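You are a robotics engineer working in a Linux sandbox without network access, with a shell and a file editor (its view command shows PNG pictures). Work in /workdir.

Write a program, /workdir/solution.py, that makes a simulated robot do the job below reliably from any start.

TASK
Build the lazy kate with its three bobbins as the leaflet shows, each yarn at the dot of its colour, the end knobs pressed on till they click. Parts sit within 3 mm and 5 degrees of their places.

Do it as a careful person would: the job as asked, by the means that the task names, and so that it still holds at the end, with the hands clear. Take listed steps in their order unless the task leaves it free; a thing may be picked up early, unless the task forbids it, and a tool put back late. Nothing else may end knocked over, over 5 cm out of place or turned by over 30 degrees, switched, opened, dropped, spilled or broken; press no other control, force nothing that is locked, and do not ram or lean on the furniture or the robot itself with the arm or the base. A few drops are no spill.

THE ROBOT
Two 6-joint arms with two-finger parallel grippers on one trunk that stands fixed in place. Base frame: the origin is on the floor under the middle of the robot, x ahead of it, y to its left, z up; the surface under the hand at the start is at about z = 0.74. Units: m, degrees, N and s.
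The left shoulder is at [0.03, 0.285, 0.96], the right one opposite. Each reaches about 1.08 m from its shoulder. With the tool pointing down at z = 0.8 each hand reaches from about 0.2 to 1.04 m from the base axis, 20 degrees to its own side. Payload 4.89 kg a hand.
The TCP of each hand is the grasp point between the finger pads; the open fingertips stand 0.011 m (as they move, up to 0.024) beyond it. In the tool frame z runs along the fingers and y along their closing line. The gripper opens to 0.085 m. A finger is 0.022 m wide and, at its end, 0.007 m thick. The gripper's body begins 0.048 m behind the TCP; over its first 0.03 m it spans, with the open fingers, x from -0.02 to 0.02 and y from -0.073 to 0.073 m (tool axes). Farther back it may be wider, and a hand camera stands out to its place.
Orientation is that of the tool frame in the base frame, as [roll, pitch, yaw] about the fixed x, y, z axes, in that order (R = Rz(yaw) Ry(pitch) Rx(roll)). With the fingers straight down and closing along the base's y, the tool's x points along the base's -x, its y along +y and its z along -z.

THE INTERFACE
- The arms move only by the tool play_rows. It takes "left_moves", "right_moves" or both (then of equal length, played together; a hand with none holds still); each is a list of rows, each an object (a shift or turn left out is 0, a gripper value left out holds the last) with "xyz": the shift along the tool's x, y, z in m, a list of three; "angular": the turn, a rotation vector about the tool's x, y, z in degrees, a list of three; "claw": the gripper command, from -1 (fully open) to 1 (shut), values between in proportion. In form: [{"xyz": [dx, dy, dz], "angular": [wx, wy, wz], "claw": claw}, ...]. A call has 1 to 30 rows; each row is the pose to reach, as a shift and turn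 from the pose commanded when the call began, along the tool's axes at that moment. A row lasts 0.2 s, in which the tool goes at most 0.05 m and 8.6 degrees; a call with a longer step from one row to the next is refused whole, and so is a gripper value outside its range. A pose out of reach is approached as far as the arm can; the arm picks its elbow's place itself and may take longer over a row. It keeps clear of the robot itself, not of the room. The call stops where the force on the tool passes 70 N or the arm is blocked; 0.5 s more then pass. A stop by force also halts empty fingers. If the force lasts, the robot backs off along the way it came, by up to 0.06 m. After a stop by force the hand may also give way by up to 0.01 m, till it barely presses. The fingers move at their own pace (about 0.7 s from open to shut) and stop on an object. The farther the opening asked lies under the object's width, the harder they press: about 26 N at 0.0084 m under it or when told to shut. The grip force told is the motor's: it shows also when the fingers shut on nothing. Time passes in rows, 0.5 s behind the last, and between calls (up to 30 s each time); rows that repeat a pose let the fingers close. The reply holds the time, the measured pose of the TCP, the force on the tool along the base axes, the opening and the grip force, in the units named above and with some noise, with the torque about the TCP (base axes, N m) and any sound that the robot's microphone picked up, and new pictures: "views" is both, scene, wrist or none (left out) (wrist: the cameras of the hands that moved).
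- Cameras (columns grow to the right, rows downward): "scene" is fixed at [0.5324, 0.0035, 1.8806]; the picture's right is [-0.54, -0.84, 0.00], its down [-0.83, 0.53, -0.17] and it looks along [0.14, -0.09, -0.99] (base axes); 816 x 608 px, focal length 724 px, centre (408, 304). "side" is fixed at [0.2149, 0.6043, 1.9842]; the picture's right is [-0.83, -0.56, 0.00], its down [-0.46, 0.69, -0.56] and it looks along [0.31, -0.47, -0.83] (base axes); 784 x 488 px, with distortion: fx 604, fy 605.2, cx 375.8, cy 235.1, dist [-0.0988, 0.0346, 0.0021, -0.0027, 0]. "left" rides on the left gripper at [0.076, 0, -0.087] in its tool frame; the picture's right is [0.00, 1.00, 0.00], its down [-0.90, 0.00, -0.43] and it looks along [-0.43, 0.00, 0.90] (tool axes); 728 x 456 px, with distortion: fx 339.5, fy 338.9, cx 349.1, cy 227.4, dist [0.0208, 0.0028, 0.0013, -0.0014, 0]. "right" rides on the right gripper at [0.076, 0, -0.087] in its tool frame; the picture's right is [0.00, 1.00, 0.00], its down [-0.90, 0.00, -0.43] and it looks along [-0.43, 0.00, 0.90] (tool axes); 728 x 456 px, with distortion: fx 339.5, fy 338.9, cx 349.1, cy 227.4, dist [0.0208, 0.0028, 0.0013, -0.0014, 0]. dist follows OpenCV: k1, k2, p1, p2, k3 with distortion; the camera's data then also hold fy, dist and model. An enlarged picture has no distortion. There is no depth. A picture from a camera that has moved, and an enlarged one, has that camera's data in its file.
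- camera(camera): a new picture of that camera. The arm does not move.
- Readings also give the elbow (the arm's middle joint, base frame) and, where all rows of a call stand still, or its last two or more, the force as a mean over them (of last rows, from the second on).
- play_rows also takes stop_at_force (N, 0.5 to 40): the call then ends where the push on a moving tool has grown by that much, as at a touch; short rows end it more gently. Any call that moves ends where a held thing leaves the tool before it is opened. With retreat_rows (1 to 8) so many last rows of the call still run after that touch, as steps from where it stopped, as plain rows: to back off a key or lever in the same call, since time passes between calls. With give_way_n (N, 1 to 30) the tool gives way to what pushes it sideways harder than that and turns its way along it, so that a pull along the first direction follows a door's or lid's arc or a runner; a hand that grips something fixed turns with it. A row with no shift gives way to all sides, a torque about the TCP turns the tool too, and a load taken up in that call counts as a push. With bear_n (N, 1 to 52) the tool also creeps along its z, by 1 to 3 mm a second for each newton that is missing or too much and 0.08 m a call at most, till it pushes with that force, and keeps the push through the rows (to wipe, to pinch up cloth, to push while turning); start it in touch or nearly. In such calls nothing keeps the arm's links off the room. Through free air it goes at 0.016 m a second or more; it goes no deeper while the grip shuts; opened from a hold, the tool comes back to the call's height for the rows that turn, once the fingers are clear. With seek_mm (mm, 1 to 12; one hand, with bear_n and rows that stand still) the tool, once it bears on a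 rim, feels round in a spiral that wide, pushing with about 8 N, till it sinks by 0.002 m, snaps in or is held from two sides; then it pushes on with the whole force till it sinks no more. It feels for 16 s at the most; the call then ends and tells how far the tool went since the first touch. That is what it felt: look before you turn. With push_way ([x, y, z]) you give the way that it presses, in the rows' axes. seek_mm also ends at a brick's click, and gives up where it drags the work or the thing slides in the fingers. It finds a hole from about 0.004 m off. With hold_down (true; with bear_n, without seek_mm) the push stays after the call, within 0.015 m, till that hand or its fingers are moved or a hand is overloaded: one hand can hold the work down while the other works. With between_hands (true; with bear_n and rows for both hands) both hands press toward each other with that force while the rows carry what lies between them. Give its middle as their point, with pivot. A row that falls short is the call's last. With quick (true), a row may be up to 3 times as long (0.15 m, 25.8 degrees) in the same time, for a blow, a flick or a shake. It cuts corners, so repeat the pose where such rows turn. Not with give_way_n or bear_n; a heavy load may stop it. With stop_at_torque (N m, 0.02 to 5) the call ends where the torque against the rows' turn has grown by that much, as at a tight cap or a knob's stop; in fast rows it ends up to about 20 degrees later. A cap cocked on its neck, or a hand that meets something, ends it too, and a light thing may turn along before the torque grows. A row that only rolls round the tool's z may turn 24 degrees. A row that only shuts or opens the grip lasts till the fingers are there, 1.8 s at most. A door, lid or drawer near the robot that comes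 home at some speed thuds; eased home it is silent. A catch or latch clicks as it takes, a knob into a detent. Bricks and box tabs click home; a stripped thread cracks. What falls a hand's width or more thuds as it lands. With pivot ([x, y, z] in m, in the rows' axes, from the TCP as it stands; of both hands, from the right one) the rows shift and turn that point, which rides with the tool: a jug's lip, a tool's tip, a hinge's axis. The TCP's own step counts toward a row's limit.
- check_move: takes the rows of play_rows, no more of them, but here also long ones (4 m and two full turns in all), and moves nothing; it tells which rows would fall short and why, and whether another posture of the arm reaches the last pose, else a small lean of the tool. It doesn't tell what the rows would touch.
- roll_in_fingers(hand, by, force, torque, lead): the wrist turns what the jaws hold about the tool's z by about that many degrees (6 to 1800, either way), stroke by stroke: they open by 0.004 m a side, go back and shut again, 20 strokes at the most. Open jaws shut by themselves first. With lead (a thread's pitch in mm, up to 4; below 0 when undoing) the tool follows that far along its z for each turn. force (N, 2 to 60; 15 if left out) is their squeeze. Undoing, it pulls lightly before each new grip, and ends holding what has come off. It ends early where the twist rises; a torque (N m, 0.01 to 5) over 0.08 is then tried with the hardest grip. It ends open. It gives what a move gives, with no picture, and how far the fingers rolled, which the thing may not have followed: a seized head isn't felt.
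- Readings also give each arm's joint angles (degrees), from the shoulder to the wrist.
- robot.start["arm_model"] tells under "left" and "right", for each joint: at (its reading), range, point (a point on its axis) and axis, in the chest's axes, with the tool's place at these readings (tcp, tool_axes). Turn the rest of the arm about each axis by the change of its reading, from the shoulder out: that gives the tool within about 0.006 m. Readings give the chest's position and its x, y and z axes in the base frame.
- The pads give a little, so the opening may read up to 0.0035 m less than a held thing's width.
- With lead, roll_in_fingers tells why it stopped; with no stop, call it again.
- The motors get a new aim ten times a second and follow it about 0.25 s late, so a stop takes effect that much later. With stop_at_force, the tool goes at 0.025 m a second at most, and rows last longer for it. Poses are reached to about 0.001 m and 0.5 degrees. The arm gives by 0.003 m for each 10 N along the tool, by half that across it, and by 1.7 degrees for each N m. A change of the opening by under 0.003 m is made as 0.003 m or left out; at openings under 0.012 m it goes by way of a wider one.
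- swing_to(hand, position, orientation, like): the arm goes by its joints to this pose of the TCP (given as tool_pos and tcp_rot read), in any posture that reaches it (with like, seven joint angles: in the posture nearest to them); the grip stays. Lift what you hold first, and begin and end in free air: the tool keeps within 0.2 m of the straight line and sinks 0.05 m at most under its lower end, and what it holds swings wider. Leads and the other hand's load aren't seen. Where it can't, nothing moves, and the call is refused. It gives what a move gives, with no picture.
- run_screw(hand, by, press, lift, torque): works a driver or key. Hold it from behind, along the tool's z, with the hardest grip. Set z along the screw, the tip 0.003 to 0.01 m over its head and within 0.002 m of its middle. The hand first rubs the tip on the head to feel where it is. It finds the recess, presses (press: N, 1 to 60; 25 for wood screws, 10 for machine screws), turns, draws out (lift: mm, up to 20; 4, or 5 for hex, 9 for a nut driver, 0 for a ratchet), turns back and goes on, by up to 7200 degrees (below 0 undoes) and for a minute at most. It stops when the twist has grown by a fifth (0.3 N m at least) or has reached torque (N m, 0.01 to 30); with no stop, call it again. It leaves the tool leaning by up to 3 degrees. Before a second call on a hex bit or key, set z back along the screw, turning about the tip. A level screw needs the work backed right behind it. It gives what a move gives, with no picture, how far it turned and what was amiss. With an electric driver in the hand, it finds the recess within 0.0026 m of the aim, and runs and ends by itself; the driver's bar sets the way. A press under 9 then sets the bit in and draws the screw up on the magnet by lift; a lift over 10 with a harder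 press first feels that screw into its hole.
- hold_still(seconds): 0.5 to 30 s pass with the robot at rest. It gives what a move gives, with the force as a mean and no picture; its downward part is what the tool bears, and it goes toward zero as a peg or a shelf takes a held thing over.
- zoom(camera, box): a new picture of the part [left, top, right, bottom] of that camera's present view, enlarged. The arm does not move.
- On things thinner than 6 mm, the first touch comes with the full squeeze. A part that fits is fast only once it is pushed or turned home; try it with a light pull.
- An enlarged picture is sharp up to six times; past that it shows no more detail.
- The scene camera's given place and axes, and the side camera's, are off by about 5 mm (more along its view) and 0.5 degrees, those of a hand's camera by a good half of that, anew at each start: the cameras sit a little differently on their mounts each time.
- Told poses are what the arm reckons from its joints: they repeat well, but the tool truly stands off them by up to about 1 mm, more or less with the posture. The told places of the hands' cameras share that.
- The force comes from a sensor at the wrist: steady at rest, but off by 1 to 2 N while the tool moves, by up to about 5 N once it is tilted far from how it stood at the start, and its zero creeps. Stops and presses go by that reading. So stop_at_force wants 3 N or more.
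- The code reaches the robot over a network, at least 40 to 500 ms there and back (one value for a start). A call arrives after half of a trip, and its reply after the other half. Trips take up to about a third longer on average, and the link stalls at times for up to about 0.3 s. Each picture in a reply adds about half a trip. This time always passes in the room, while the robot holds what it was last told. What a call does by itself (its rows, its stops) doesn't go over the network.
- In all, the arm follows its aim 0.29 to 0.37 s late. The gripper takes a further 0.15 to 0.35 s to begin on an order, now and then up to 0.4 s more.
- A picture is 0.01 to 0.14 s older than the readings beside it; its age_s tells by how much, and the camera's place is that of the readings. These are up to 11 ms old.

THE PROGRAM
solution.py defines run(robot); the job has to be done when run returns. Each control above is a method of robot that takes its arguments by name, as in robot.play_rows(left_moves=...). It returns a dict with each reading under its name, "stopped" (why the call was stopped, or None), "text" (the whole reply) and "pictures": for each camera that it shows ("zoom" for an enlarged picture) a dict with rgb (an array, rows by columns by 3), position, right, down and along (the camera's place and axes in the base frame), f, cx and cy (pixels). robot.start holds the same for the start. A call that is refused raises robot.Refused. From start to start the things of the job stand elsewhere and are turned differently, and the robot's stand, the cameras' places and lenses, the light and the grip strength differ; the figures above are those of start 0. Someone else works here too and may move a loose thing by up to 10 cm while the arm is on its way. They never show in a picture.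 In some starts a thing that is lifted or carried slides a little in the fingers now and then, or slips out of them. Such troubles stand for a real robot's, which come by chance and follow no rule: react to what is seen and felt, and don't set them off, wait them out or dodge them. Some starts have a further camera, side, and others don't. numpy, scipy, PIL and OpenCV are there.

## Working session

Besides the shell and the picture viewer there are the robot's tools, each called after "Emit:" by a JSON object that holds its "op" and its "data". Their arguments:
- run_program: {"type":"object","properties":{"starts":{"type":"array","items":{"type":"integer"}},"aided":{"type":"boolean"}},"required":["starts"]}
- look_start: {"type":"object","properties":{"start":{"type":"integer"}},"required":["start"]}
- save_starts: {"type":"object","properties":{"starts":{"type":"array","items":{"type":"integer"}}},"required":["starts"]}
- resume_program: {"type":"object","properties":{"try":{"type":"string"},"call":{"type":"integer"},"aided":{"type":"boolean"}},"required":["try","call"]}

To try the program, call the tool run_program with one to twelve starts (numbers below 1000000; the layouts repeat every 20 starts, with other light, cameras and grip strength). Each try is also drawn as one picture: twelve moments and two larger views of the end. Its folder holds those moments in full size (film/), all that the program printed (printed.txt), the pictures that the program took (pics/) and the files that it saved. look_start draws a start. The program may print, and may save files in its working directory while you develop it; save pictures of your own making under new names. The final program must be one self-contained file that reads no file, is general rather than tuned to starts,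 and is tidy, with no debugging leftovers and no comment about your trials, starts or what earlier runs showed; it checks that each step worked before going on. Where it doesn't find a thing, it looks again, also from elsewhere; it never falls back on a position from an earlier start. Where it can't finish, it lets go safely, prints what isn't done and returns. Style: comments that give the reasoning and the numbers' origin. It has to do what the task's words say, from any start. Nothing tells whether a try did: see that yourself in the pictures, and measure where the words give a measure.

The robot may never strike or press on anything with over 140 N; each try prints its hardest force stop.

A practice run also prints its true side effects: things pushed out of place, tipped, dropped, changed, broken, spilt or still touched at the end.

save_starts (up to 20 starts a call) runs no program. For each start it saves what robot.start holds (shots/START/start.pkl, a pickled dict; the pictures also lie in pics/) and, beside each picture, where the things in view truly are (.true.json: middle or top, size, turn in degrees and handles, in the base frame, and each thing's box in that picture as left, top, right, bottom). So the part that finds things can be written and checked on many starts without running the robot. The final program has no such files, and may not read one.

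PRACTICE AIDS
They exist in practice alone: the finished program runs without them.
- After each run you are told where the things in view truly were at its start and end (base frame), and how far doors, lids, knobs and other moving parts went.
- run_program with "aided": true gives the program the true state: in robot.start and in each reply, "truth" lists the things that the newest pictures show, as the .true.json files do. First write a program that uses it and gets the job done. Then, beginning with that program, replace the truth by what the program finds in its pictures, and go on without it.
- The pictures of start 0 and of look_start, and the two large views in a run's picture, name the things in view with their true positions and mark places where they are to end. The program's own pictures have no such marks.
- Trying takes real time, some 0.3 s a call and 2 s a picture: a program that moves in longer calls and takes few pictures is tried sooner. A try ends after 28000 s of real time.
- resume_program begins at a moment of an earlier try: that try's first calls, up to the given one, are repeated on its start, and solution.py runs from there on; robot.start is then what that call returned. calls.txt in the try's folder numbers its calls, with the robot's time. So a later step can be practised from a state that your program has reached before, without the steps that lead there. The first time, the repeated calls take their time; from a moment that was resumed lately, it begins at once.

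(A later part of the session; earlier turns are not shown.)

Emit:
{"op": "resume_program", "data": {"try": "033_start249", "call": 116}}

```text
start 249: the program ran to its end; ended at 351 s after 76 calls; force stops 0; side effects: none; picture: runs/038_start249/film.png
truly, at the start (base frame, m): lazy kate base middle [0.674, -0.031, 0.756], turned 156.0 degrees; steel rod middle [0.651, 0.197, 0.822], turned -81.0 degrees; brake washer middle [0.658, 0.25, 0.772], turned -81.0 degrees; grooved whorl middle [0.628, -0.277, 0.759], turned -91.0 degrees; wound core middle [0.785, -0.351, 0.787], turned 115.0 degrees; bobbin flange middle [0.715, -0.277, 0.757], turned -91.0 degrees; steel rod middle [0.705, 0.205, 0.822], turned -81.0 degrees; brake washer middle [0.727, 0.261, 0.772], turned -81.0 degrees; grooved whorl middle [0.627, -0.364, 0.759], turned -91.0 degrees; wound core middle [0.831, -0.479, 0.787], turned -35.0 degrees; bobbin flange middle [0.714, -0.364, 0.757], turned -91.0 degrees; steel rod middle [0.76, 0.214, 0.822], turned -81.0 degrees; brake washer middle [0.796, 0.271, 0.772], turned -81.0 degrees; grooved whorl middle [0.585, -0.474, 0.759], turned -178.0 degrees; wound core middle [0.765, -0.178, 0.761], turned 3.0 degrees; bobbin flange middle [0.714, -0.451, 0.757], turned -91.0 degrees
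truly, at the end (base frame, m): lazy kate base middle [0.674, -0.031, 0.756], turned 156.0 degrees; steel rod middle [0.758, -0.075, 0.827], turned -81.0 degrees; brake washer middle [0.671, -0.036, 0.777], turned -120.0 degrees; grooved whorl middle [0.628, -0.277, 0.759], turned -91.0 degrees; wound core middle [0.785, -0.351, 0.787], turned 115.0 degrees; bobbin flange middle [0.715, -0.277, 0.757], turned -91.0 degrees; steel rod middle [0.585, 0.003, 0.827], turned -81.0 degrees; brake washer middle [0.758, -0.076, 0.778], turned -17.0 degrees; grooved whorl middle [0.627, -0.364, 0.759], turned -91.0 degrees; wound core middle [0.831, -0.479, 0.787], turned -35.0 degrees; bobbin flange middle [0.714, -0.364, 0.757], turned -91.0 degrees; steel rod middle [0.671, -0.036, 0.827], turned -81.0 degrees; brake washer middle [0.585, 0.003, 0.778], turned 116.0 degrees; grooved whorl middle [0.585, -0.474, 0.759], turned -178.0 degrees; wound core middle [0.765, -0.178, 0.761], turned 3.0 degrees; bobbin flange middle [0.714, -0.451, 0.757], turned -91.0 degrees
Setback: the washer had to be drawn into the open
Not done: whorl at the red dot, whorl at the yellow dot, whorl at the blue dot, red core at the red dot, yellow core at the yellow dot, blue core at the blue dot, flange at the red dot, flange at the yellow dot, flange at the blue dot, bar at the yellow dot, knob at the red dot, knob at the yellow dot, knob at the blue dot, click at the red dot, click at the yellow dot, click at the blue dot
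```

Emit:
{"op": "resume_program", "data": {"try": "033_start241", "call": 49}}

```text
start 241: the program ran to its end; ended at 376 s after 135 calls; force stops 0; side effects: none; picture: runs/039_start241/film.png
truly, at the start (base frame, m): lazy kate base middle [0.636, 0.096, 0.756], turned -157.0 degrees; steel rod middle [0.588, 0.288, 0.822], turned -74.0 degrees; brake washer middle [0.589, 0.341, 0.772], turned -74.0 degrees; grooved whorl middle [0.573, -0.178, 0.759], turned -90.0 degrees; wound core middle [0.742, -0.245, 0.787], turned 14.0 degrees; bobbin flange middle [0.656, -0.148, 0.757], turned -81.0 degrees; steel rod middle [0.641, 0.302, 0.822], turned -74.0 degrees; brake washer middle [0.656, 0.36, 0.772], turned -74.0 degrees; grooved whorl middle [0.573, -0.265, 0.759], turned -90.0 degrees; wound core middle [0.847, -0.326, 0.761], turned 94.0 degrees; bobbin flange middle [0.66, -0.265, 0.757], turned -90.0 degrees; steel rod middle [0.694, 0.317, 0.822], turned -74.0 degrees; brake washer middle [0.724, 0.378, 0.772], turned -74.0 degrees; grooved whorl middle [0.551, -0.341, 0.759], turned -19.0 degrees; wound core middle [0.747, -0.178, 0.787], turned -90.0 degrees; bobbin flange middle [0.66, -0.352, 0.757], turned -90.0 degrees
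truly, at the end (base frame, m): lazy kate base middle [0.636, 0.096, 0.756], turned -157.0 degrees; steel rod middle [0.689, 0.021, 0.765], turned -175.0 degrees; brake washer middle [0.589, 0.341, 0.772], turned -74.0 degrees; grooved whorl middle [0.573, -0.178, 0.759], turned -90.0 degrees; wound core middle [0.742, -0.245, 0.787], turned 14.0 degrees; bobbin flange middle [0.656, -0.148, 0.757], turned -81.0 degrees; steel rod middle [0.639, 0.091, 0.827], turned -74.0 degrees; brake washer middle [0.656, 0.36, 0.772], turned -74.0 degrees; grooved whorl middle [0.573, -0.265, 0.759], turned -90.0 degrees; wound core middle [0.847, -0.326, 0.761], turned 94.0 degrees; bobbin flange middle [0.66, -0.265, 0.757], turned -90.0 degrees; steel rod middle [0.726, 0.128, 0.827], turned -74.0 degrees; brake washer middle [0.724, 0.378, 0.772], turned -74.0 degrees; grooved whorl middle [0.551, -0.341, 0.759], turned -19.0 degrees; wound core middle [0.747, -0.178, 0.787], turned -90.0 degrees; bobbin flange middle [0.66, -0.352, 0.757], turned -90.0 degrees
Setback: the rod is not where it was
Setback: the fingers did not close on the rod
Setback: the fingers did not close on the rod
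Setback: the rod is not where it was
Setback: the rod is not where it was
Setback: the fingers did not close on the rod
Setback: the rod is not where it was
Giving up: 6 attempts failed
Not done: rod at the blue dot, washer at the red dot, washer at the yellow dot, washer at the blue dot, whorl at the red dot, whorl at the yellow dot, whorl at the blue dot, red core at the red dot, yellow core at the yellow dot, blue core at the blue dot, flange at the red dot, flange at the yellow dot, flange at the blue dot, bar at the yellow dot, knob at the red dot, knob at the yellow dot, knob at the blue dot, click at the red dot, click at the yellow dot, click at the blue dot
```

```bash
cd /workdir && sed -n '/== add/,$p' runs/037_start242/log.txt | grep -v "options\|look \| fly \|fit fitted\|line_up\|poise" | sed 's/base \[.*thin tray[^|]*|//; s/| flange.*//; s/\["stopped in row.*/STOP/' | cut -c1-200 | head -70
```

```text
== add ['whorl', 1]
    fit locate 0.33 [ 0.6927 -0.0797  0.7862] d [-1.3 -4.  -0.2] lean [ 0.1 -0. ] n2 0.1s
    locate whorl [ 0.6927 -0.0797  0.7792] axis [ 0. -0.  1.]
== draw_out []
   r 447.4 draw_out [ 0.6883 -0.0875  0.8027] e [ 1.  -0.3 12.2] [-0.2  0.  -0.2] F [-1.5, 0.8, 0.3] w 0.0 {'stop_at_force': 4} STOP
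!! draw_out the fingers met something on their way to the whorl
!! pick the fingers met something on their way to the whorl
!! add the fingers met something on their way to the whorl
    look_round  whorl [ 0.592 -0.463  0.759] 0.38 
== add ['whorl', 1]
    fit locate 0.58 [ 0.5948 -0.4618  0.7654] d [ 3.2  1.1 -1. ] lean [0.4 0. ] n4 0.1s
    fit locate 0.44 [ 0.5919 -0.4618  0.7707] d [  6.2  -4.8 -12.9] lean [-10.4   0.6] n264 4.3s
    locate whorl [ 0.5948 -0.4618  0.7584] axis [0. 0. 1.]
   r 495.6 hover_over [ 0.5948 -0.4618  0.794 ] e [-0.7  0.3 -0.3] [0.2 0.1 0.2] F [-1.0, -0.2, -0.3] w 0.068  
    fit locate 0.57 [ 0.5947 -0.4619  0.766 ] d [ 0.2 -0.1 -0.4] lean [ 0.3 -0. ] n4 0.1s
    fit locate 0.55 [ 0.5946 -0.4619  0.7662] d [  6.2  -5.8 -17.5] lean [0.5 0. ] n264 5.9s
    locate whorl [ 0.5947 -0.4619  0.759 ] axis [ 0. -0.  1.]
   r 503.9 pick [ 0.5947 -0.4619  0.7736] e [-0.3  0.1 -0.3] [-0.3  0.2 -0.3] F [-1.4, -0.4, -0.1] w 0.068 {'stop_at_force': 8} 
   r 505.7 pick [ 0.5946 -0.4618  0.7735] e [-0.1  0.  -0.1] [-0.2  0.1 -0.2] F [-0.9, -0.3, 0.0] w 0.0556 {'opening': 0} 
    pick [-0.2 -0.   7.4] [ 0.2 -0. ]
    gauge [-0.9 -0.3  7.8] [-0.1  0.2] yaw -180.0
    fit sight_tip 0.56 [ 0.6616 -0.0524  0.9034] d [0.8 0.6 0. ] lean [-0.3 -0. ] n1 0.1s
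   r 518.2 lower [ 0.6605 -0.0524  0.8582] e [-0.4 -0.1  0.6] [ 0.1 -0.2  0.1] F [-0.3, 1.0, -0.8] w 0.0556 {'stop_at_force': 7} 
    lower depth 66.5 of 67.0 off [0.5 0.3]
   r 520.8 release [ 0.6603 -0.0524  0.9541] e [-0.   0.2  0.5] [ 0.  -0.1  0. ] F [-1.8, 0.1, -0.9] w 0.0683 {'opening': np.float64(0.068)} 
    fit confirm 0.30 [ 0.6632 -0.051   0.8002] d [1.6 1.4 4.8] lean [-0.6  0.3] n1 0.0s
    fit confirm 0.39 [ 0.6623 -0.0515  0.8017] d [0.7 0.8 6.3] lean [-0.4 -0. ] n1 0.0s
    fit confirm 0.36 [ 0.662  -0.0509  0.803 ] d [0.4 1.5 7.6] lean [-0.4 -0.5] n1 0.0s
    fit confirm 0.43 [ 0.6614 -0.0531  0.8012] d [-0.2 -0.8  5.8] lean [-0.1  0.3] n1 0.0s
!! add the whorl is not seen in its place
    fit sight_base 0.52 [ 0.662  -0.053   0.7724] d [ 0.3 -0.6  0. ] lean [0. 0.] n3 0.1s
    look_round  flange [ 0.722 -0.25   0.757] 0.57 
== add ['whorl', 1]
    fit confirm 0.40 [ 0.6625 -0.0514  0.8016] d [0.6 1.5 6.2] lean [-0.7  0. ] n1 0.0s
    fit confirm 0.29 [ 0.6611 -0.0518  0.801 ] d [-0.9  1.2  5.6] lean [-0.2 -0.1] n1 0.0s
    fit locate 0.28 [ 0.6926 -0.0792  0.7863] d [-8.3  2.1 -0. ] lean [ 0.  -0.1] n4 0.1s
    fit locate 0.39 [ 0.6928 -0.0794  0.7904] d [ -2.1  -6.1 -13.2] lean [ 7.4 -5.8] n264 3.4s
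    locate whorl [ 0.692  -0.0787  0.7835] axis [ 0.13 -0.1   0.99]
== draw_out []
   r 600.9 draw_out [ 0.6943 -0.0873  0.8071] e [ 0.6 -0.1  8.1] [ 0.1 -0.1 -0.1] F [-1.4, 1.1, 1.0] w 0.0 {'stop_at_force': 4} STOP
   r 604.2 draw_out [ 0.6754 -0.1334  0.8152] e [ -0.5  -0.4 -10.7] [-0.1 -0.1 -0.1] F [-0.9, 0.7, -0.9] w 0.0 {'bear_n': 5, 'push_way': [-0.7083398377245288, -0.0024639515971557335, 0.705867270267516
!! pick the whorl had to be drawn into the open
!! add the whorl had to be drawn into the open
    look_round  whorl [ 0.69  -0.091  0.779] 0.17 
== add ['whorl', 1]
    fit locate 0.60 [ 0.6877 -0.0898  0.7857] d [-2.1  1.4 -0.7] lean [-0.1 -0.1] n4 0.1s
    fit locate 0.39 [ 0.6878 -0.0893  0.7936] d [ -2.3  -5.3 -10. ] lean [-9.1  5.9] n264 3.7s
    locate whorl [ 0.6877 -0.0898  0.7787] axis [-0. -0.  1.]
   r 660.4 hover_over [ 0.6843 -0.099   0.8176] e [-0.1  0.4  0.1] [-0.1 -0.   0.1] F [-1.1, 0.0, -0.2] w 0.068  
    fit locate 0.58 [ 0.6876 -0.0899  0.7856] d [-0.1 -0.1 -0.8] lean [0.1 0.1] n4 0.1s
    fit locate 0.37 [ 0.6877 -0.0895  0.7896] d [ -0.5  -6.9 -14. ] lean [-4.2  0.4] n264 5.4s
    locate whorl [ 0.6876 -0.0899  0.7786] axis [0. 0. 1.]
   r 670.0 pick [ 0.6843 -0.0991  0.7961] e [ 0.  -0.  17.6] [-0.   0.2  0.2] F [-1.9, -1.9, 1.2] w 0.068 {'stop_at_force': 8} STOP
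!! pick the fingers met something on their way to the whorl
!! add the fingers met something on their way to the whorl
    look_round  whorl [ 0.69  -0.091  0.779] 0.19 
== add ['whorl', 1]
    fit locate 0.48 [ 0.6879 -0.0902  0.7865] d [-1.9  1.   0.1] lean [-0.4 -1.1] n4 0.1s
    fit locate 0.33 [ 0.6912 -0.0822  0.7619] d [  3.6   9.8 -41.8] lean [ -6.9 -10.1] n264 3.8s
    locate whorl [ 0.6879 -0.0902  0.7795] axis [0. 0. 1.]
   r 726.1 hover_over [ 0.6846 -0.0994  0.8184] e [ 0.1 -0.3 -0.3] [-0.1 -0.  -0. ] F [-2.1, 0.3, -0.2] w 0.068  
    fit locate 0.48 [ 0.6879 -0.0896  0.7866] d [-0.   0.6  0.2] lean [0.4 0. ] n4 0.2s
    fit locate 0.17 [ 0.6876 -0.0924  0.7909] d [  1.7  -1.4 -12.8] lean [-6.9 -6.5] n264 6.3s
    locate whorl [ 0.6879 -0.0896  0.7796] axis [-0. -0.  1.]
   r 736.9 pick [ 0.6845 -0.0988  0.7971] e [ 0.3 -1.  16.4] [-0.1  0.1 -0.1] F [-2.1, -1.1, 0.0] w 0.068 {'stop_at_force': 8} STOP
!! pick the fingers met something on their way to the whorl
!! add the fingers met something on their way to the whorl
    fit sight_base 0.50 [ 0.6622 -0.0526  0.7724] d [0.3 0.3 0. ] lean [0. 0.] n3 0.1s
    look_round  whorl [ 0.69  -0.091  0.779] 0.18 
== add ['whorl', 1]
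```

```bash
cd /workdir && sed -n '/== add/,$p' runs/039_start241/log.txt | grep "streak\|locate_lying\|!! add\| pick " | cut -c1-150; sed -n '/== add/,$p' runs/036_start244/log.txt | grep "draw_out\|locate red" | sed 's/\["stopped in row.*/STOP/'| cut -c1-170
```

```text
   r 165.6 locate_lying_rod [0.7368 0.0617 0.9535] e [ 0.3 -0.2 -0.8] [-0.   0.1 -0. ] F [-0.8, 0.5, 1.4] w 0.0204  
    look locate_lying_rod call 30
    streak [[0.7269, -0.0435, 0.744], [0.6453, 0.0751, 0.744]] [0.96 1.46]
   r 168.0 locate_lying_rod [ 0.6236 -0.0206  0.9535] e [ 0.  -0.7 -0.6] [ 0.1 -0.   0. ] F [-0.6, 0.3, 1.2] w 0.0204  
    look locate_lying_rod call 32
    streak [[0.7183, -0.0186, 0.744], [0.6638, 0.0883, 0.744]] [0.77 0.73]
!! locate_lying_rod the rod is not where it was
!! pick the rod is not where it was
!! add the rod is not where it was
    look pick call 37
   l 185.6 pick [0.6402 0.3031 0.8698] e [0.3 0.4 0.4] [-0.1 -0.   0. ] F [-0.6, 0.1, -0.2] w 0.0204 {'stop_at_force': 8} 
   l 187.5 pick [0.6403 0.3033 0.87  ] e [0.2 0.2 0.2] [-0.1 -0.1 -0. ] F [-0.3, 0.0, 0.0] w 0.0082 {'opening': 0} 
    pick [  0.3  -0.  -27.7] [-0.1 -0. ]
   r 211.6 locate_lying_rod [0.7552 0.0373 0.9539] e [ 1.8 -0.2  0.9] [ 0.1  0.  -0.1] F [0.4, 0.3, 1.9] w 0.0204  
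    look locate_lying_rod call 53
    streak [[0.7264, -0.0438, 0.744], [0.6166, 0.1161, 0.744]] [1.24 0.1 ]
   r 213.9 locate_lying_rod [ 0.6419 -0.045   0.9539] e [ 0.3 -0.1  0.8] [ 0.2 -0.  -0.1] F [0.2, 0.1, 1.3] w 0.0204  
    look locate_lying_rod call 55
    streak [[0.722, -0.0291, 0.744], [0.6602, 0.0921, 0.744]] [1.   1.12]
    locate_lying_rod rod [0.6818 0.0315 0.7787] axis [-0.51  0.81  0.28]
   r 219.9 pick [ 0.7097 -0.0132  0.7845] e [-0.  -0.8  0.3] [0.2 0.1 0.1] F [0.0, 0.6, 1.8] w 0.0204 {'stop_at_force': 8} 
   r 221.6 pick [ 0.7097 -0.0135  0.7846] e [0.7 0.4 0.5] [-0.2 -0.2 -0.3] F [-0.2, -0.3, 1.2] w 0.0 {'opening': 0} 
   r 223.2 pick [ 0.71   -0.0133  0.7848] e [0.4 0.2 0.3] [-0.1 -0.1 -0.2] F [-0.5, -0.2, 1.3] w 0.0201 {'opening': np.float64(0.02)} 
!! pick the fingers did not close on the rod
!! add the fingers did not close on the rod
   r 237.9 locate_lying_rod [0.7541 0.0374 0.953 ] e [-0.9 -0.3 -1.1] [-0.1  0.2  0.1] F [-0.7, 0.6, 1.3] w 0.0201  
    look locate_lying_rod call 66
    streak [[0.727, -0.0434, 0.744], [0.6157, 0.1155, 0.744]] [ 0.41 -0.13]
   r 240.2 locate_lying_rod [ 0.6408 -0.0449  0.953 ] e [-0.8 -0.4 -0.8] [ 0.   0.1 -0. ] F [0.8, 0.3, 0.0] w 0.0201  
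    look locate_lying_rod call 68
    streak [[0.7201, -0.0233, 0.744], [0.6616, 0.0916, 0.744]] [0.91 1.13]
    locate_lying_rod rod [0.6808 0.0335 0.7826] axis [-0.52  0.81  0.28]
   r 246.2 pick [ 0.7092 -0.0109  0.7886] e [0.4 0.6 0.2] [ 0.2 -0.1  0.1] F [-0.3, 0.7, 1.3] w 0.0201 {'stop_at_force': 8} 
   r 248.0 pick [ 0.7094 -0.0107  0.7887] e [ 0.2  0.3 -0.3] [ 0.1 -0.1  0. ] F [-0.4, 0.4, 1.0] w 0.0 {'opening': 0} 
   r 249.7 pick [ 0.7095 -0.0106  0.7886] e [ 0.1  0.2 -0.2] [ 0.1 -0.   0. ] F [-0.1, 0.4, 1.2] w 0.0201 {'opening': np.float64(0.02)} 
!! pick the fingers did not close on the rod
!! add the fingers did not close on the rod
   r 272.3 locate_lying_rod [0.7295 0.0416 0.9537] e [0.1 0.1 0.2] [-0.3  0.   0.1] F [-0.8, 0.1, 1.2] w 0.0201  
    look locate_lying_rod call 82
    streak [[0.7264, -0.0439, 0.744], [0.6469, 0.0785, 0.744]] [0.51 1.66]
   r 274.6 locate_lying_rod [ 0.6162 -0.0407  0.9537] e [-0.1  0.1 -0.6] [0.3 0.2 0. ] F [0.6, 0.4, 1.4] w 0.0201  
    look locate_lying_rod call 84
    streak [[0.7261, -0.0371, 0.744], [0.6616, 0.0894, 0.744]] [0.91 0.89]
!! locate_lying_rod the rod is not where it was
!! pick the rod is not where it was
!! add the rod is not where it was
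   r 319.6 locate_lying_rod [0.7839 0.0464 0.9539] e [ 0.2 -0.   0. ] [-0.1  0.1  0.1] F [0.0, 0.0, 1.2] w 0.0201  
    look locate_lying_rod call 107
!! locate_lying_rod the rod is not where it was
!! pick the rod is not where it was
!! add the rod is not where it was
   r 333.9 locate_lying_rod [0.7547 0.0374 0.9539] e [0.6 0.3 0.2] [ 0.1  0.  -0.1] F [0.1, 0.4, 0.8] w 0.0201  
    look locate_lying_rod call 113
    streak [[0.727, -0.0434, 0.744], [0.6157, 0.1155, 0.744]] [ 1.31 -0.15]
   r 336.2 locate_lying_rod [ 0.6415 -0.0449  0.9539] e [ 0.  -0.5 -0.1] [ 0.3 -0.  -0.1] F [0.1, 0.4, 1.5] w 0.0201  
    look locate_lying_rod call 115
    streak [[0.7202, -0.0244, 0.744], [0.6607, 0.0923, 0.744]] [1.08 1.23]
    locate_lying_rod rod [0.6809 0.0332 0.781 ] axis [-0.52  0.81  0.28]
   r 342.1 pick [ 0.7093 -0.0114  0.7871] e [ 0.4 -0.8  0.4] [-0.1 -0.2  0.3] F [0.6, 0.0, 2.0] w 0.0201 {'stop_at_force': 8} 
   r 344.1 pick [ 0.7095 -0.0117  0.7872] e [ 0.2 -0.5  0.4] [-0.1 -0.1 -0.3] F [0.2, 0.1, 2.0] w 0.0 {'opening': 0} 
   r 345.7 pick [ 0.7096 -0.0119  0.7874] e [ 0.1 -0.3  0.2] [-0.  -0.1 -0.2] F [0.1, -0.1, 2.0] w 0.0201 {'opening': np.float64(0.02)} 
!! pick the fingers did not close on the rod
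!! add the fingers did not close on the rod
   r 368.8 locate_lying_rod [0.7045 0.0454 0.9533] e [-0.2  0.  -0.6] [-0.1  0.2  0.1] F [0.1, 0.4, 1.2] w 0.0201  
    look locate_lying_rod call 129
    streak [[0.7259, -0.0432, 0.744], [0.6512, 0.0787, 0.744]] [0.22 1.62]
   r 371.1 locate_lying_rod [ 0.5913 -0.0369  0.9533] e [-0.4  0.3 -1.1] [0.1 0.1 0.1] F [-0.7, 0.4, 1.3] w 0.0201  
    look locate_lying_rod call 131
    streak [[0.7183, -0.0164, 0.744], [0.6647, 0.0887, 0.744]] [0.58 0.76]
!! locate_lying_rod the rod is not where it was
!! pick the rod is not where it was
!! add the rod is not where it was
    locate red core [ 0.7095 -0.2345  0.7714] axis [-0.48  0.88  0.  ]
== draw_out []
   r 401.5 draw_out [ 0.7095 -0.2345  0.8083] e [ 0.4 -0.3  9.3] [ 0.1 -0.1  0. ] F [0.7, 0.0, -1.0] w 0.0 {'stop_at_force': 4} STOP
   r 404.8 draw_out [ 0.734  -0.2786  0.8176] e [ 0.1 -0.3  5.9] [-0.2  0.3  0. ] F [0.8, 0.0, 6.1] w 0.0 {'bear_n': 5, 'push_way': [0.0017453283658983088, -0.00174532570
    locate red core [ 0.7091 -0.2413  0.7715] axis [-0.48  0.87 -0.  ]
== draw_out []
   r 426.3 draw_out [ 0.7091 -0.2413  0.8083] e [0.1 0.2 8. ] [-0.1  0.1 -0.3] F [0.7, 0.5, 0.6] w 0.0 {'stop_at_force': 4} STOP
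   r 429.6 draw_out [ 0.7334 -0.2848  0.8163] e [0.8 0.1 5.2] [ 0.1 -0.   0.5] F [0.9, 0.2, -1.1] w 0.0 {'bear_n': 5, 'push_way': [-0.001745328365898309, 0.00174532570761
    locate red core [ 0.7124 -0.2456  0.7717] axis [-0.5   0.87  0.  ]
    locate red core [ 0.7125 -0.2455  0.772 ] axis [-0.5   0.87  0.  ]
    locate red core [ 0.5999 -0.3207  0.7711] axis [-0.7   0.71  0.  ]
    locate red core [ 0.5997 -0.3208  0.7715] axis [-0.7   0.71  0.  ]
    locate red core [ 0.7195 -0.3009  0.7857] axis [-0.  0.  1.]
    locate red core [ 0.7198 -0.3008  0.7849] axis [ 0. -0.  1.]
```

```bash
cd /workdir && ls && wc -l src/*.py && cat build.py && cat x9.py
```

```text
build.py
dv.py
ed.py
ends.py
falls.pkl
lib0.py
lk.py
m.png
m1.png
mont.py
pics
rodlooks.pkl
runs
shots
sl.sh
sol.py
sol_011.py
sol_032_dev.py
sol_032_final.py
sol_new.py
sol_old.py
solution.py
src
src_010
src_011
src_023
src_030
src_032
start0
t_a.py
t_b.py
t_cal.py
t_col.py
t_conv.py
t_core.py
t_dim.py
t_drops.py
t_f.py
t_g.py
t_geo.py
t_held.py
t_hw.py
t_knob.py
t_lr.py
t_m.py
t_mock.py
t_mock2.py
t_prof.py
t_rod.py
t_rod2.py
t_rod3.py
t_s.py
t_sock.py
t_sq.py
t_st.py
t_sur.py
v
x1.py
x2.py
x3.py
x4.py
x5.py
x6.py
x7.py
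x8.py
x9.py
   89 src/a_head.py
  164 src/b_shapes.py
  220 src/c_view.py
  316 src/d_survey.py
  214 src/e_hand.py
  683 src/f_job.py
   81 src/z_log.py
 1767 total
import glob,sys
skip=sys.argv[1:] 
src=''.join(open(f).read() for f in sorted(glob.glob('/workdir/src/[a-y]_*.py')))
open('/workdir/sol.py','w').write(src)
if len(sys.argv)>1: open('/workdir/solution.py','w').write(src+''.join('\n\n'+open(f).read() for f in sys.argv[1:] if f!='final'))
CASES={100.6:('033_start241',2),341.2:('033_start242',2),331.0:('033_start244',1),205.5:('033_start249',2),426.6:('033_start252',2),625.1:('033_start256',1)}
import re,glob,json
def _resume_build(self):
    now=self.robot.start['time'];RUN,MORE=next(v for k,v in CASES.items() if abs(k-now)<3)
    adds=[];t=0
    for l in open(f'/workdir/runs/{RUN}/log.txt'):
        m=re.match(r'   [lr] ([\d.]+) ',l)
        if m and float(m.group(1))>now+0.2: break
        if l.startswith('== add'):
            a=tuple(eval(l[7:]))
            if a not in adds: adds.append(a)
    self.persist(self.prepare)
    f=sorted(glob.glob(f'/workdir/runs/{RUN}/pics/*_scene.png'))[2];d=json.load(open(f[:-3]+'json'));d['rgb']=cv2.imread(f)[:,:,::-1]
    self.untouched=View(d,self.scene_mount)
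    for name,place in adds[:-1]:
        self.table.built[name,place]=Pose(PLACES[place]+TOPS[name.split()[-1]]*UP)
    self.look_round(1,adds[-1][0])
    todo=[adds[-1]]+[p for k in TOPS for p in self.parts(k) if p not in adds]
    for name,place in todo[:MORE]:
        self.persist(self.add,name,place)
        if name=='knob': self.persist(self.press,name,place)
Job.build=_resume_build
FAVOURED_YAWS=(0,0,30,-30,0,60)
```

```bash
cd /workdir && cat src/a_head.py src/b_shapes.py
```

```text
import copy
import functools
import itertools

import cv2
import numpy as np
from scipy.optimize import least_squares
from scipy.spatial.transform import Rotation

MM = 0.001
UP = np.array([0.0, 0.0, 1.0])


class Setback(Exception):
    """A step went otherwise than planned. The job then looks round and tries again."""


# ---------------------------------------------------------------- geometry

def unit(v):
    v = np.asarray(v, float)
    return v / np.maximum(np.linalg.norm(v, axis=-1, keepdims=True), 1e-12)


def turn(axis, degrees):
    return Rotation.from_rotvec(unit(axis) * np.radians(degrees)).as_matrix()


def angle_between(a, b):
    return float(np.degrees(np.arccos(np.clip(unit(a) @ unit(b), -1, 1))))


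def heading(v):
    return float(np.degrees(np.arctan2(v[1], v[0])))


def half_turn(degrees):
    """The same line's heading between -90 and 90."""
    return (degrees + 90) % 180 - 90


def swing(a, b):
    """The smallest rotation that takes direction a to direction b."""
    axis = np.cross(a, b)
    if np.linalg.norm(axis) < 1e-9:
        axis = np.cross(a, [0.6, 0.8, 0.1])
    return turn(axis, angle_between(a, b))


def crossing(starts, throughs):
    """The point nearest to the lines that lead from each start through a second point."""
    ways = unit(np.subtract(throughs, starts))
    across = np.eye(3) - ways[:, :, None] * ways[:, None]
    return np.linalg.solve(across.sum(axis=0), np.einsum("nij,nj->i", across, starts))


class Pose:
    """A rigid placement: pose(points) maps the thing's own axes to the outer frame."""

    def __init__(self, p=(0, 0, 0), R=None):
        self.p = np.array(p, float)
        self.R = np.eye(3) if R is None else np.array(R, float)

    def __call__(self, points):
        return np.asarray(points, float) @ self.R.T + self.p

    def __mul__(self, other):
        return Pose(self(other.p), self.R @ other.R)

    def inverse(self):
        return Pose(-self.p @ self.R, self.R.T)

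    def shifted(self, by):
        return Pose(self.p + by, self.R)

    def raised(self, by):
        return self.shifted(UP * by)

    def nudged(self, six):
        """Shifted and turned (radians, about its own origin) along the outer axes."""
        return Pose(self.p + six[:3], Rotation.from_rotvec(six[3:]).as_matrix() @ self.R)

    def offset_to(self, other):
        """The six numbers that nudge this pose into the other."""
        return np.r_[other.p - self.p, Rotation.from_matrix(other.R @ self.R.T).as_rotvec()]

    @property
    def axis(self):
        return self.R[:, 2]


# ------------------------------------------------------------------ shapes
# A shape's origin is the middle of its top face and its z points up. All sizes
# are in mm, as measured in enlarged pictures of the parts.

def circle(radius, z, centre=(0, 0), count=48):
    """Points, tangents and outward directions round a level circle."""
    a = np.linspace(0, 2 * np.pi, count, endpoint=False)
    out = np.stack([np.cos(a), np.sin(a), 0 * a], 1)
    return radius * out + [centre[0], centre[1], z], np.cross(UP, out), out


def segment(a, b, spacing=4 * MM):
    count = max(2, int(np.linalg.norm(b - a) / spacing))
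    along = (np.arange(count)[:, None] + 0.5) / count
    return a + along * (b - a), np.tile(unit(b - a), (count, 1))


def joined(curves):
    return np.concatenate([c[0] for c in curves]), np.concatenate([c[1] for c in curves])


class Turned:
    """A round part, given by its (radius, height) profile from the top's middle outward and down."""

    def __init__(self, *profile, faint=(), smooth=(), sunk=()):
        self.sunk = sunk        # corners of the profile that the rim hides in a view from the side
        self.faint = faint      # corners that only a close look tells from their neighbours
        self.smooth = smooth    # rounded corners, which show only against what lies behind them
        self.profile = np.array(profile, float) * MM
        self.squash = np.ones(3)
        self.radius = self.profile[:, 0].max()
        self.height = -self.profile[:, 1].min()
        self.width = 2 * self.radius
        self.half = np.array([self.radius, self.radius, self.height / 2])
        self.middle = -self.half[2] * UP
        self.hull = np.concatenate([circle(r, z, count=16)[0] for r, z in self.profile])

    def outline(self, eye, fine):
        """Points and tangents of the edges that show from eye (in the part's own axes)."""
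        steps = np.diff(self.profile, axis=0)
        normals = unit(np.stack([-steps[:, 1], steps[:, 0]], 1))
        curves = []
        for i, (r, z) in enumerate(self.profile):
            end_on = unit(eye - z * UP)[2] * np.sign(z - self.middle[2]) > 0.35
            if r > 0 and (fine or i not in self.faint) and (end_on or i not in self.sunk):
                points, tangents, out = circle(r, z, count=int(np.clip(r / MM * 4, 16, 64)))
                facing = [np.sum((nr * out + nz * UP) * (eye - points), 1) > 0 for nr, nz in normals[max(i - 1, 0):i + 1]]
                shown = facing[0] ^ facing[-1] if i in self.smooth else facing[0] | facing[-1]
                curves.append((points[shown], tangents[shown]))
        for (r0, z0), (r1, z1), (nr, nz) in zip(self.profile, self.profile[1:], normals):
            # A wall's silhouette is where the line of sight grazes it.
            if nr > 0.5 and z0 - z1 > 2 * MM:
                cosine = (r0 + (z0 - eye[2]) * nz / nr) / max(np.hypot(*eye[:2]), 1e-6)
                for side in (-1, 1) if abs(cosine) < 1 else ():
                    a = np.arctan2(eye[1], eye[0]) + side * np.arccos(cosine)
                    out = np.array([np.cos(a), np.sin(a), 0])
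                    curves.append(segment(r0 * out + z0 * UP, r1 * out + z1 * UP, max(2 * MM, (z0 - z1) / 20)))
        return [part * self.squash for part in joined(curves)]

    def squashed(self, *by):
        other = copy.copy(self)
        other.squash = np.array(by, float)
        return other

    def distance(self, points):
        """Signed distance to the enclosing cylinder."""
        return outside([np.hypot(points[..., 0], points[..., 1]) - self.radius,
                        abs(points[..., 2] + self.height / 2) - self.height / 2])


class Board:
    """A box with circles (x, y, radius, z) marked on or bored into its top face."""

    def __init__(self, size, circles=(), middle_y=0, bevel=0):
        self.corner = (np.array(size, float) - bevel) * MM / 2      # an edge shows along the middle of its bevel
        self.half = np.array(size, float) * MM / 2
        self.middle = np.array([0, middle_y * MM, -self.half[2]])
        self.circles = np.array(circles, float).reshape(-1, 4) * MM
        self.width, self.height = 2 * self.half[1:]
        self.hull = self.middle + self.half * list(itertools.product((-1, 1), repeat=3))

    def outline(self, eye, fine):
        curves = []
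        if eye[2] > 0:
            curves += [circle(r, z, (x, y), 24) for x, y, r, z in self.circles]
        for i, j in ((0, 1), (0, 2), (1, 2)):
            for si, sj in itertools.product((-1, 1), repeat=2):
                if max(si * (eye - self.middle)[i] - self.half[i], sj * (eye - self.middle)[j] - self.half[j]) > 0:
                    at, along = np.zeros(3), np.zeros(3)
                    at[[i, j]] = si * self.corner[i], sj * self.corner[j]
                    along[3 - i - j] = self.corner[3 - i - j]
                    curves.append(segment(self.middle + at - along, self.middle + at + along, 8 * MM))
        return joined(curves)

    def distance(self, points):
        return outside(np.moveaxis(abs(points - self.middle) - self.half, -1, 0))


def outside(gaps):
    gaps = np.asarray(gaps)
    return np.linalg.norm(np.maximum(gaps, 0), axis=0) + np.minimum(gaps.max(axis=0), 0)


def two_ended(height, *profile, **corners):
    """A round part that is the same either way up, from the upper half of its profile."""
    last = 2 * len(profile) - 1
    return Turned(*profile, *[(r, -height - z) for r, z in reversed(profile)],
                  **{kind: which + tuple(last - i for i in which) for kind, which in corners.items()})


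def ring(radius, height):
    """A disc with 0.8 mm chamfers, whose 8.6 mm bore has a 1 mm lead-in."""
    return two_ended(height, (4.3, -1), (5.3, 0), (radius - 0.8, 0), (radius, -0.8), faint=(1, 2), sunk=(0,))


def rod_top(length):
    """So much (m) of a rod from its thin end down."""
    shaft = [(3, -25), (4, -25.5), (4, -length / MM)] if length > 26 * MM else [(3, -length / MM)]
    return Turned((0, 0), (1.8, 0), (3, -3), *shaft)


PLACES = np.array([[-95, 0, 0], [0, 0, 0], [95, 0, 0]]) * MM     # the base's holes, 6 mm off its centre line
DOTS = PLACES + [0, -42.1 * MM, 0]
SOCKETS = np.array([[-35, 75, 0], [20, 75, 0], [75, 75, 0]]) * MM    # where the thick tray holds the rods
HOLE_DEPTH = 21 * MM
SOCKET_DEPTH = 22 * MM

BASE = Board((290, 100, 32), [c for x in (-95, 0, 95) for c in ((x, 0, 4.15, -1), (x, -42.1, 9, 0.1))], -6, 0.8)
BAR = Board((240, 26, 12), [(x, 0, 3.3, 0) for x in (-95, 0, 95)], bevel=0.8)
THICK_TRAY = Board((270, 220, 28), bevel=0.8)
THIN_TRAY = Board((260, 260, 12), bevel=0.8)
TABLE = Board((2000, 3000, 40))       # more than the hands reach
LEAFLET = Board((420, 300, 4))
LEAFLET_LEAN = 60
ROD = Turned((0, 0), (1.8, 0), (3, -3), (3, -25), (4, -25.5), (4, -151), (3, -152), (0, -152))
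ROD_HEAD = Turned((0, 0), (1.8, 0), (3, -3), (3, -6), smooth=(2, 3))
ROD_FOOT = Turned((4, -147), (4, -151), (3, -152), smooth=(0, 1, 2))
WASHER = ring(15, 9)
WHORL = ring(28, 14)
FLANGE = ring(28, 10)
CORE = two_ended(70, (3.8, 0), (5.25, 0), (6.25, -2.4), (16.8, -1.5), (19, -0.8), (21.2, -3),
                 faint=(1,), smooth=(4, 5), sunk=(0, 1, 2, 3))
KNOB = Turned((0, 0), (9, -1.8), (11.5, -6.8), (11.5, -18.9), (7.9, -22), (4.2, -22), (3, -21), smooth=(2,), sunk=(5, 6))
DISCS = WASHER, WHORL, FLANGE

YARNS = ("red", "yellow", "blue")
PARTS = {"rod": ROD, "washer": WASHER, "whorl": WHORL, "flange": FLANGE, "bar": BAR, "knob": KNOB,
         **{yarn + " core": CORE for yarn in YARNS}}
SHAPES = {"table": TABLE, "base": BASE, "thick tray": THICK_TRAY, "thin tray": THIN_TRAY, "leaflet": LEAFLET, **PARTS}


class Thing:
    def __init__(self, name, pose, score=1.0):
        self.name, self.pose, self.score = name, pose, score
        self.kind = name.split()[-1]
        self.shape = SHAPES[name]
        self.middle = pose(self.shape.middle)
        self.hull = pose(self.shape.hull)
        self.lies = angle_between(pose.axis, UP) > 60 and self.shape not in DISCS

    def distance(self, points):
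        return self.shape.distance(self.pose.inverse()(points))
```

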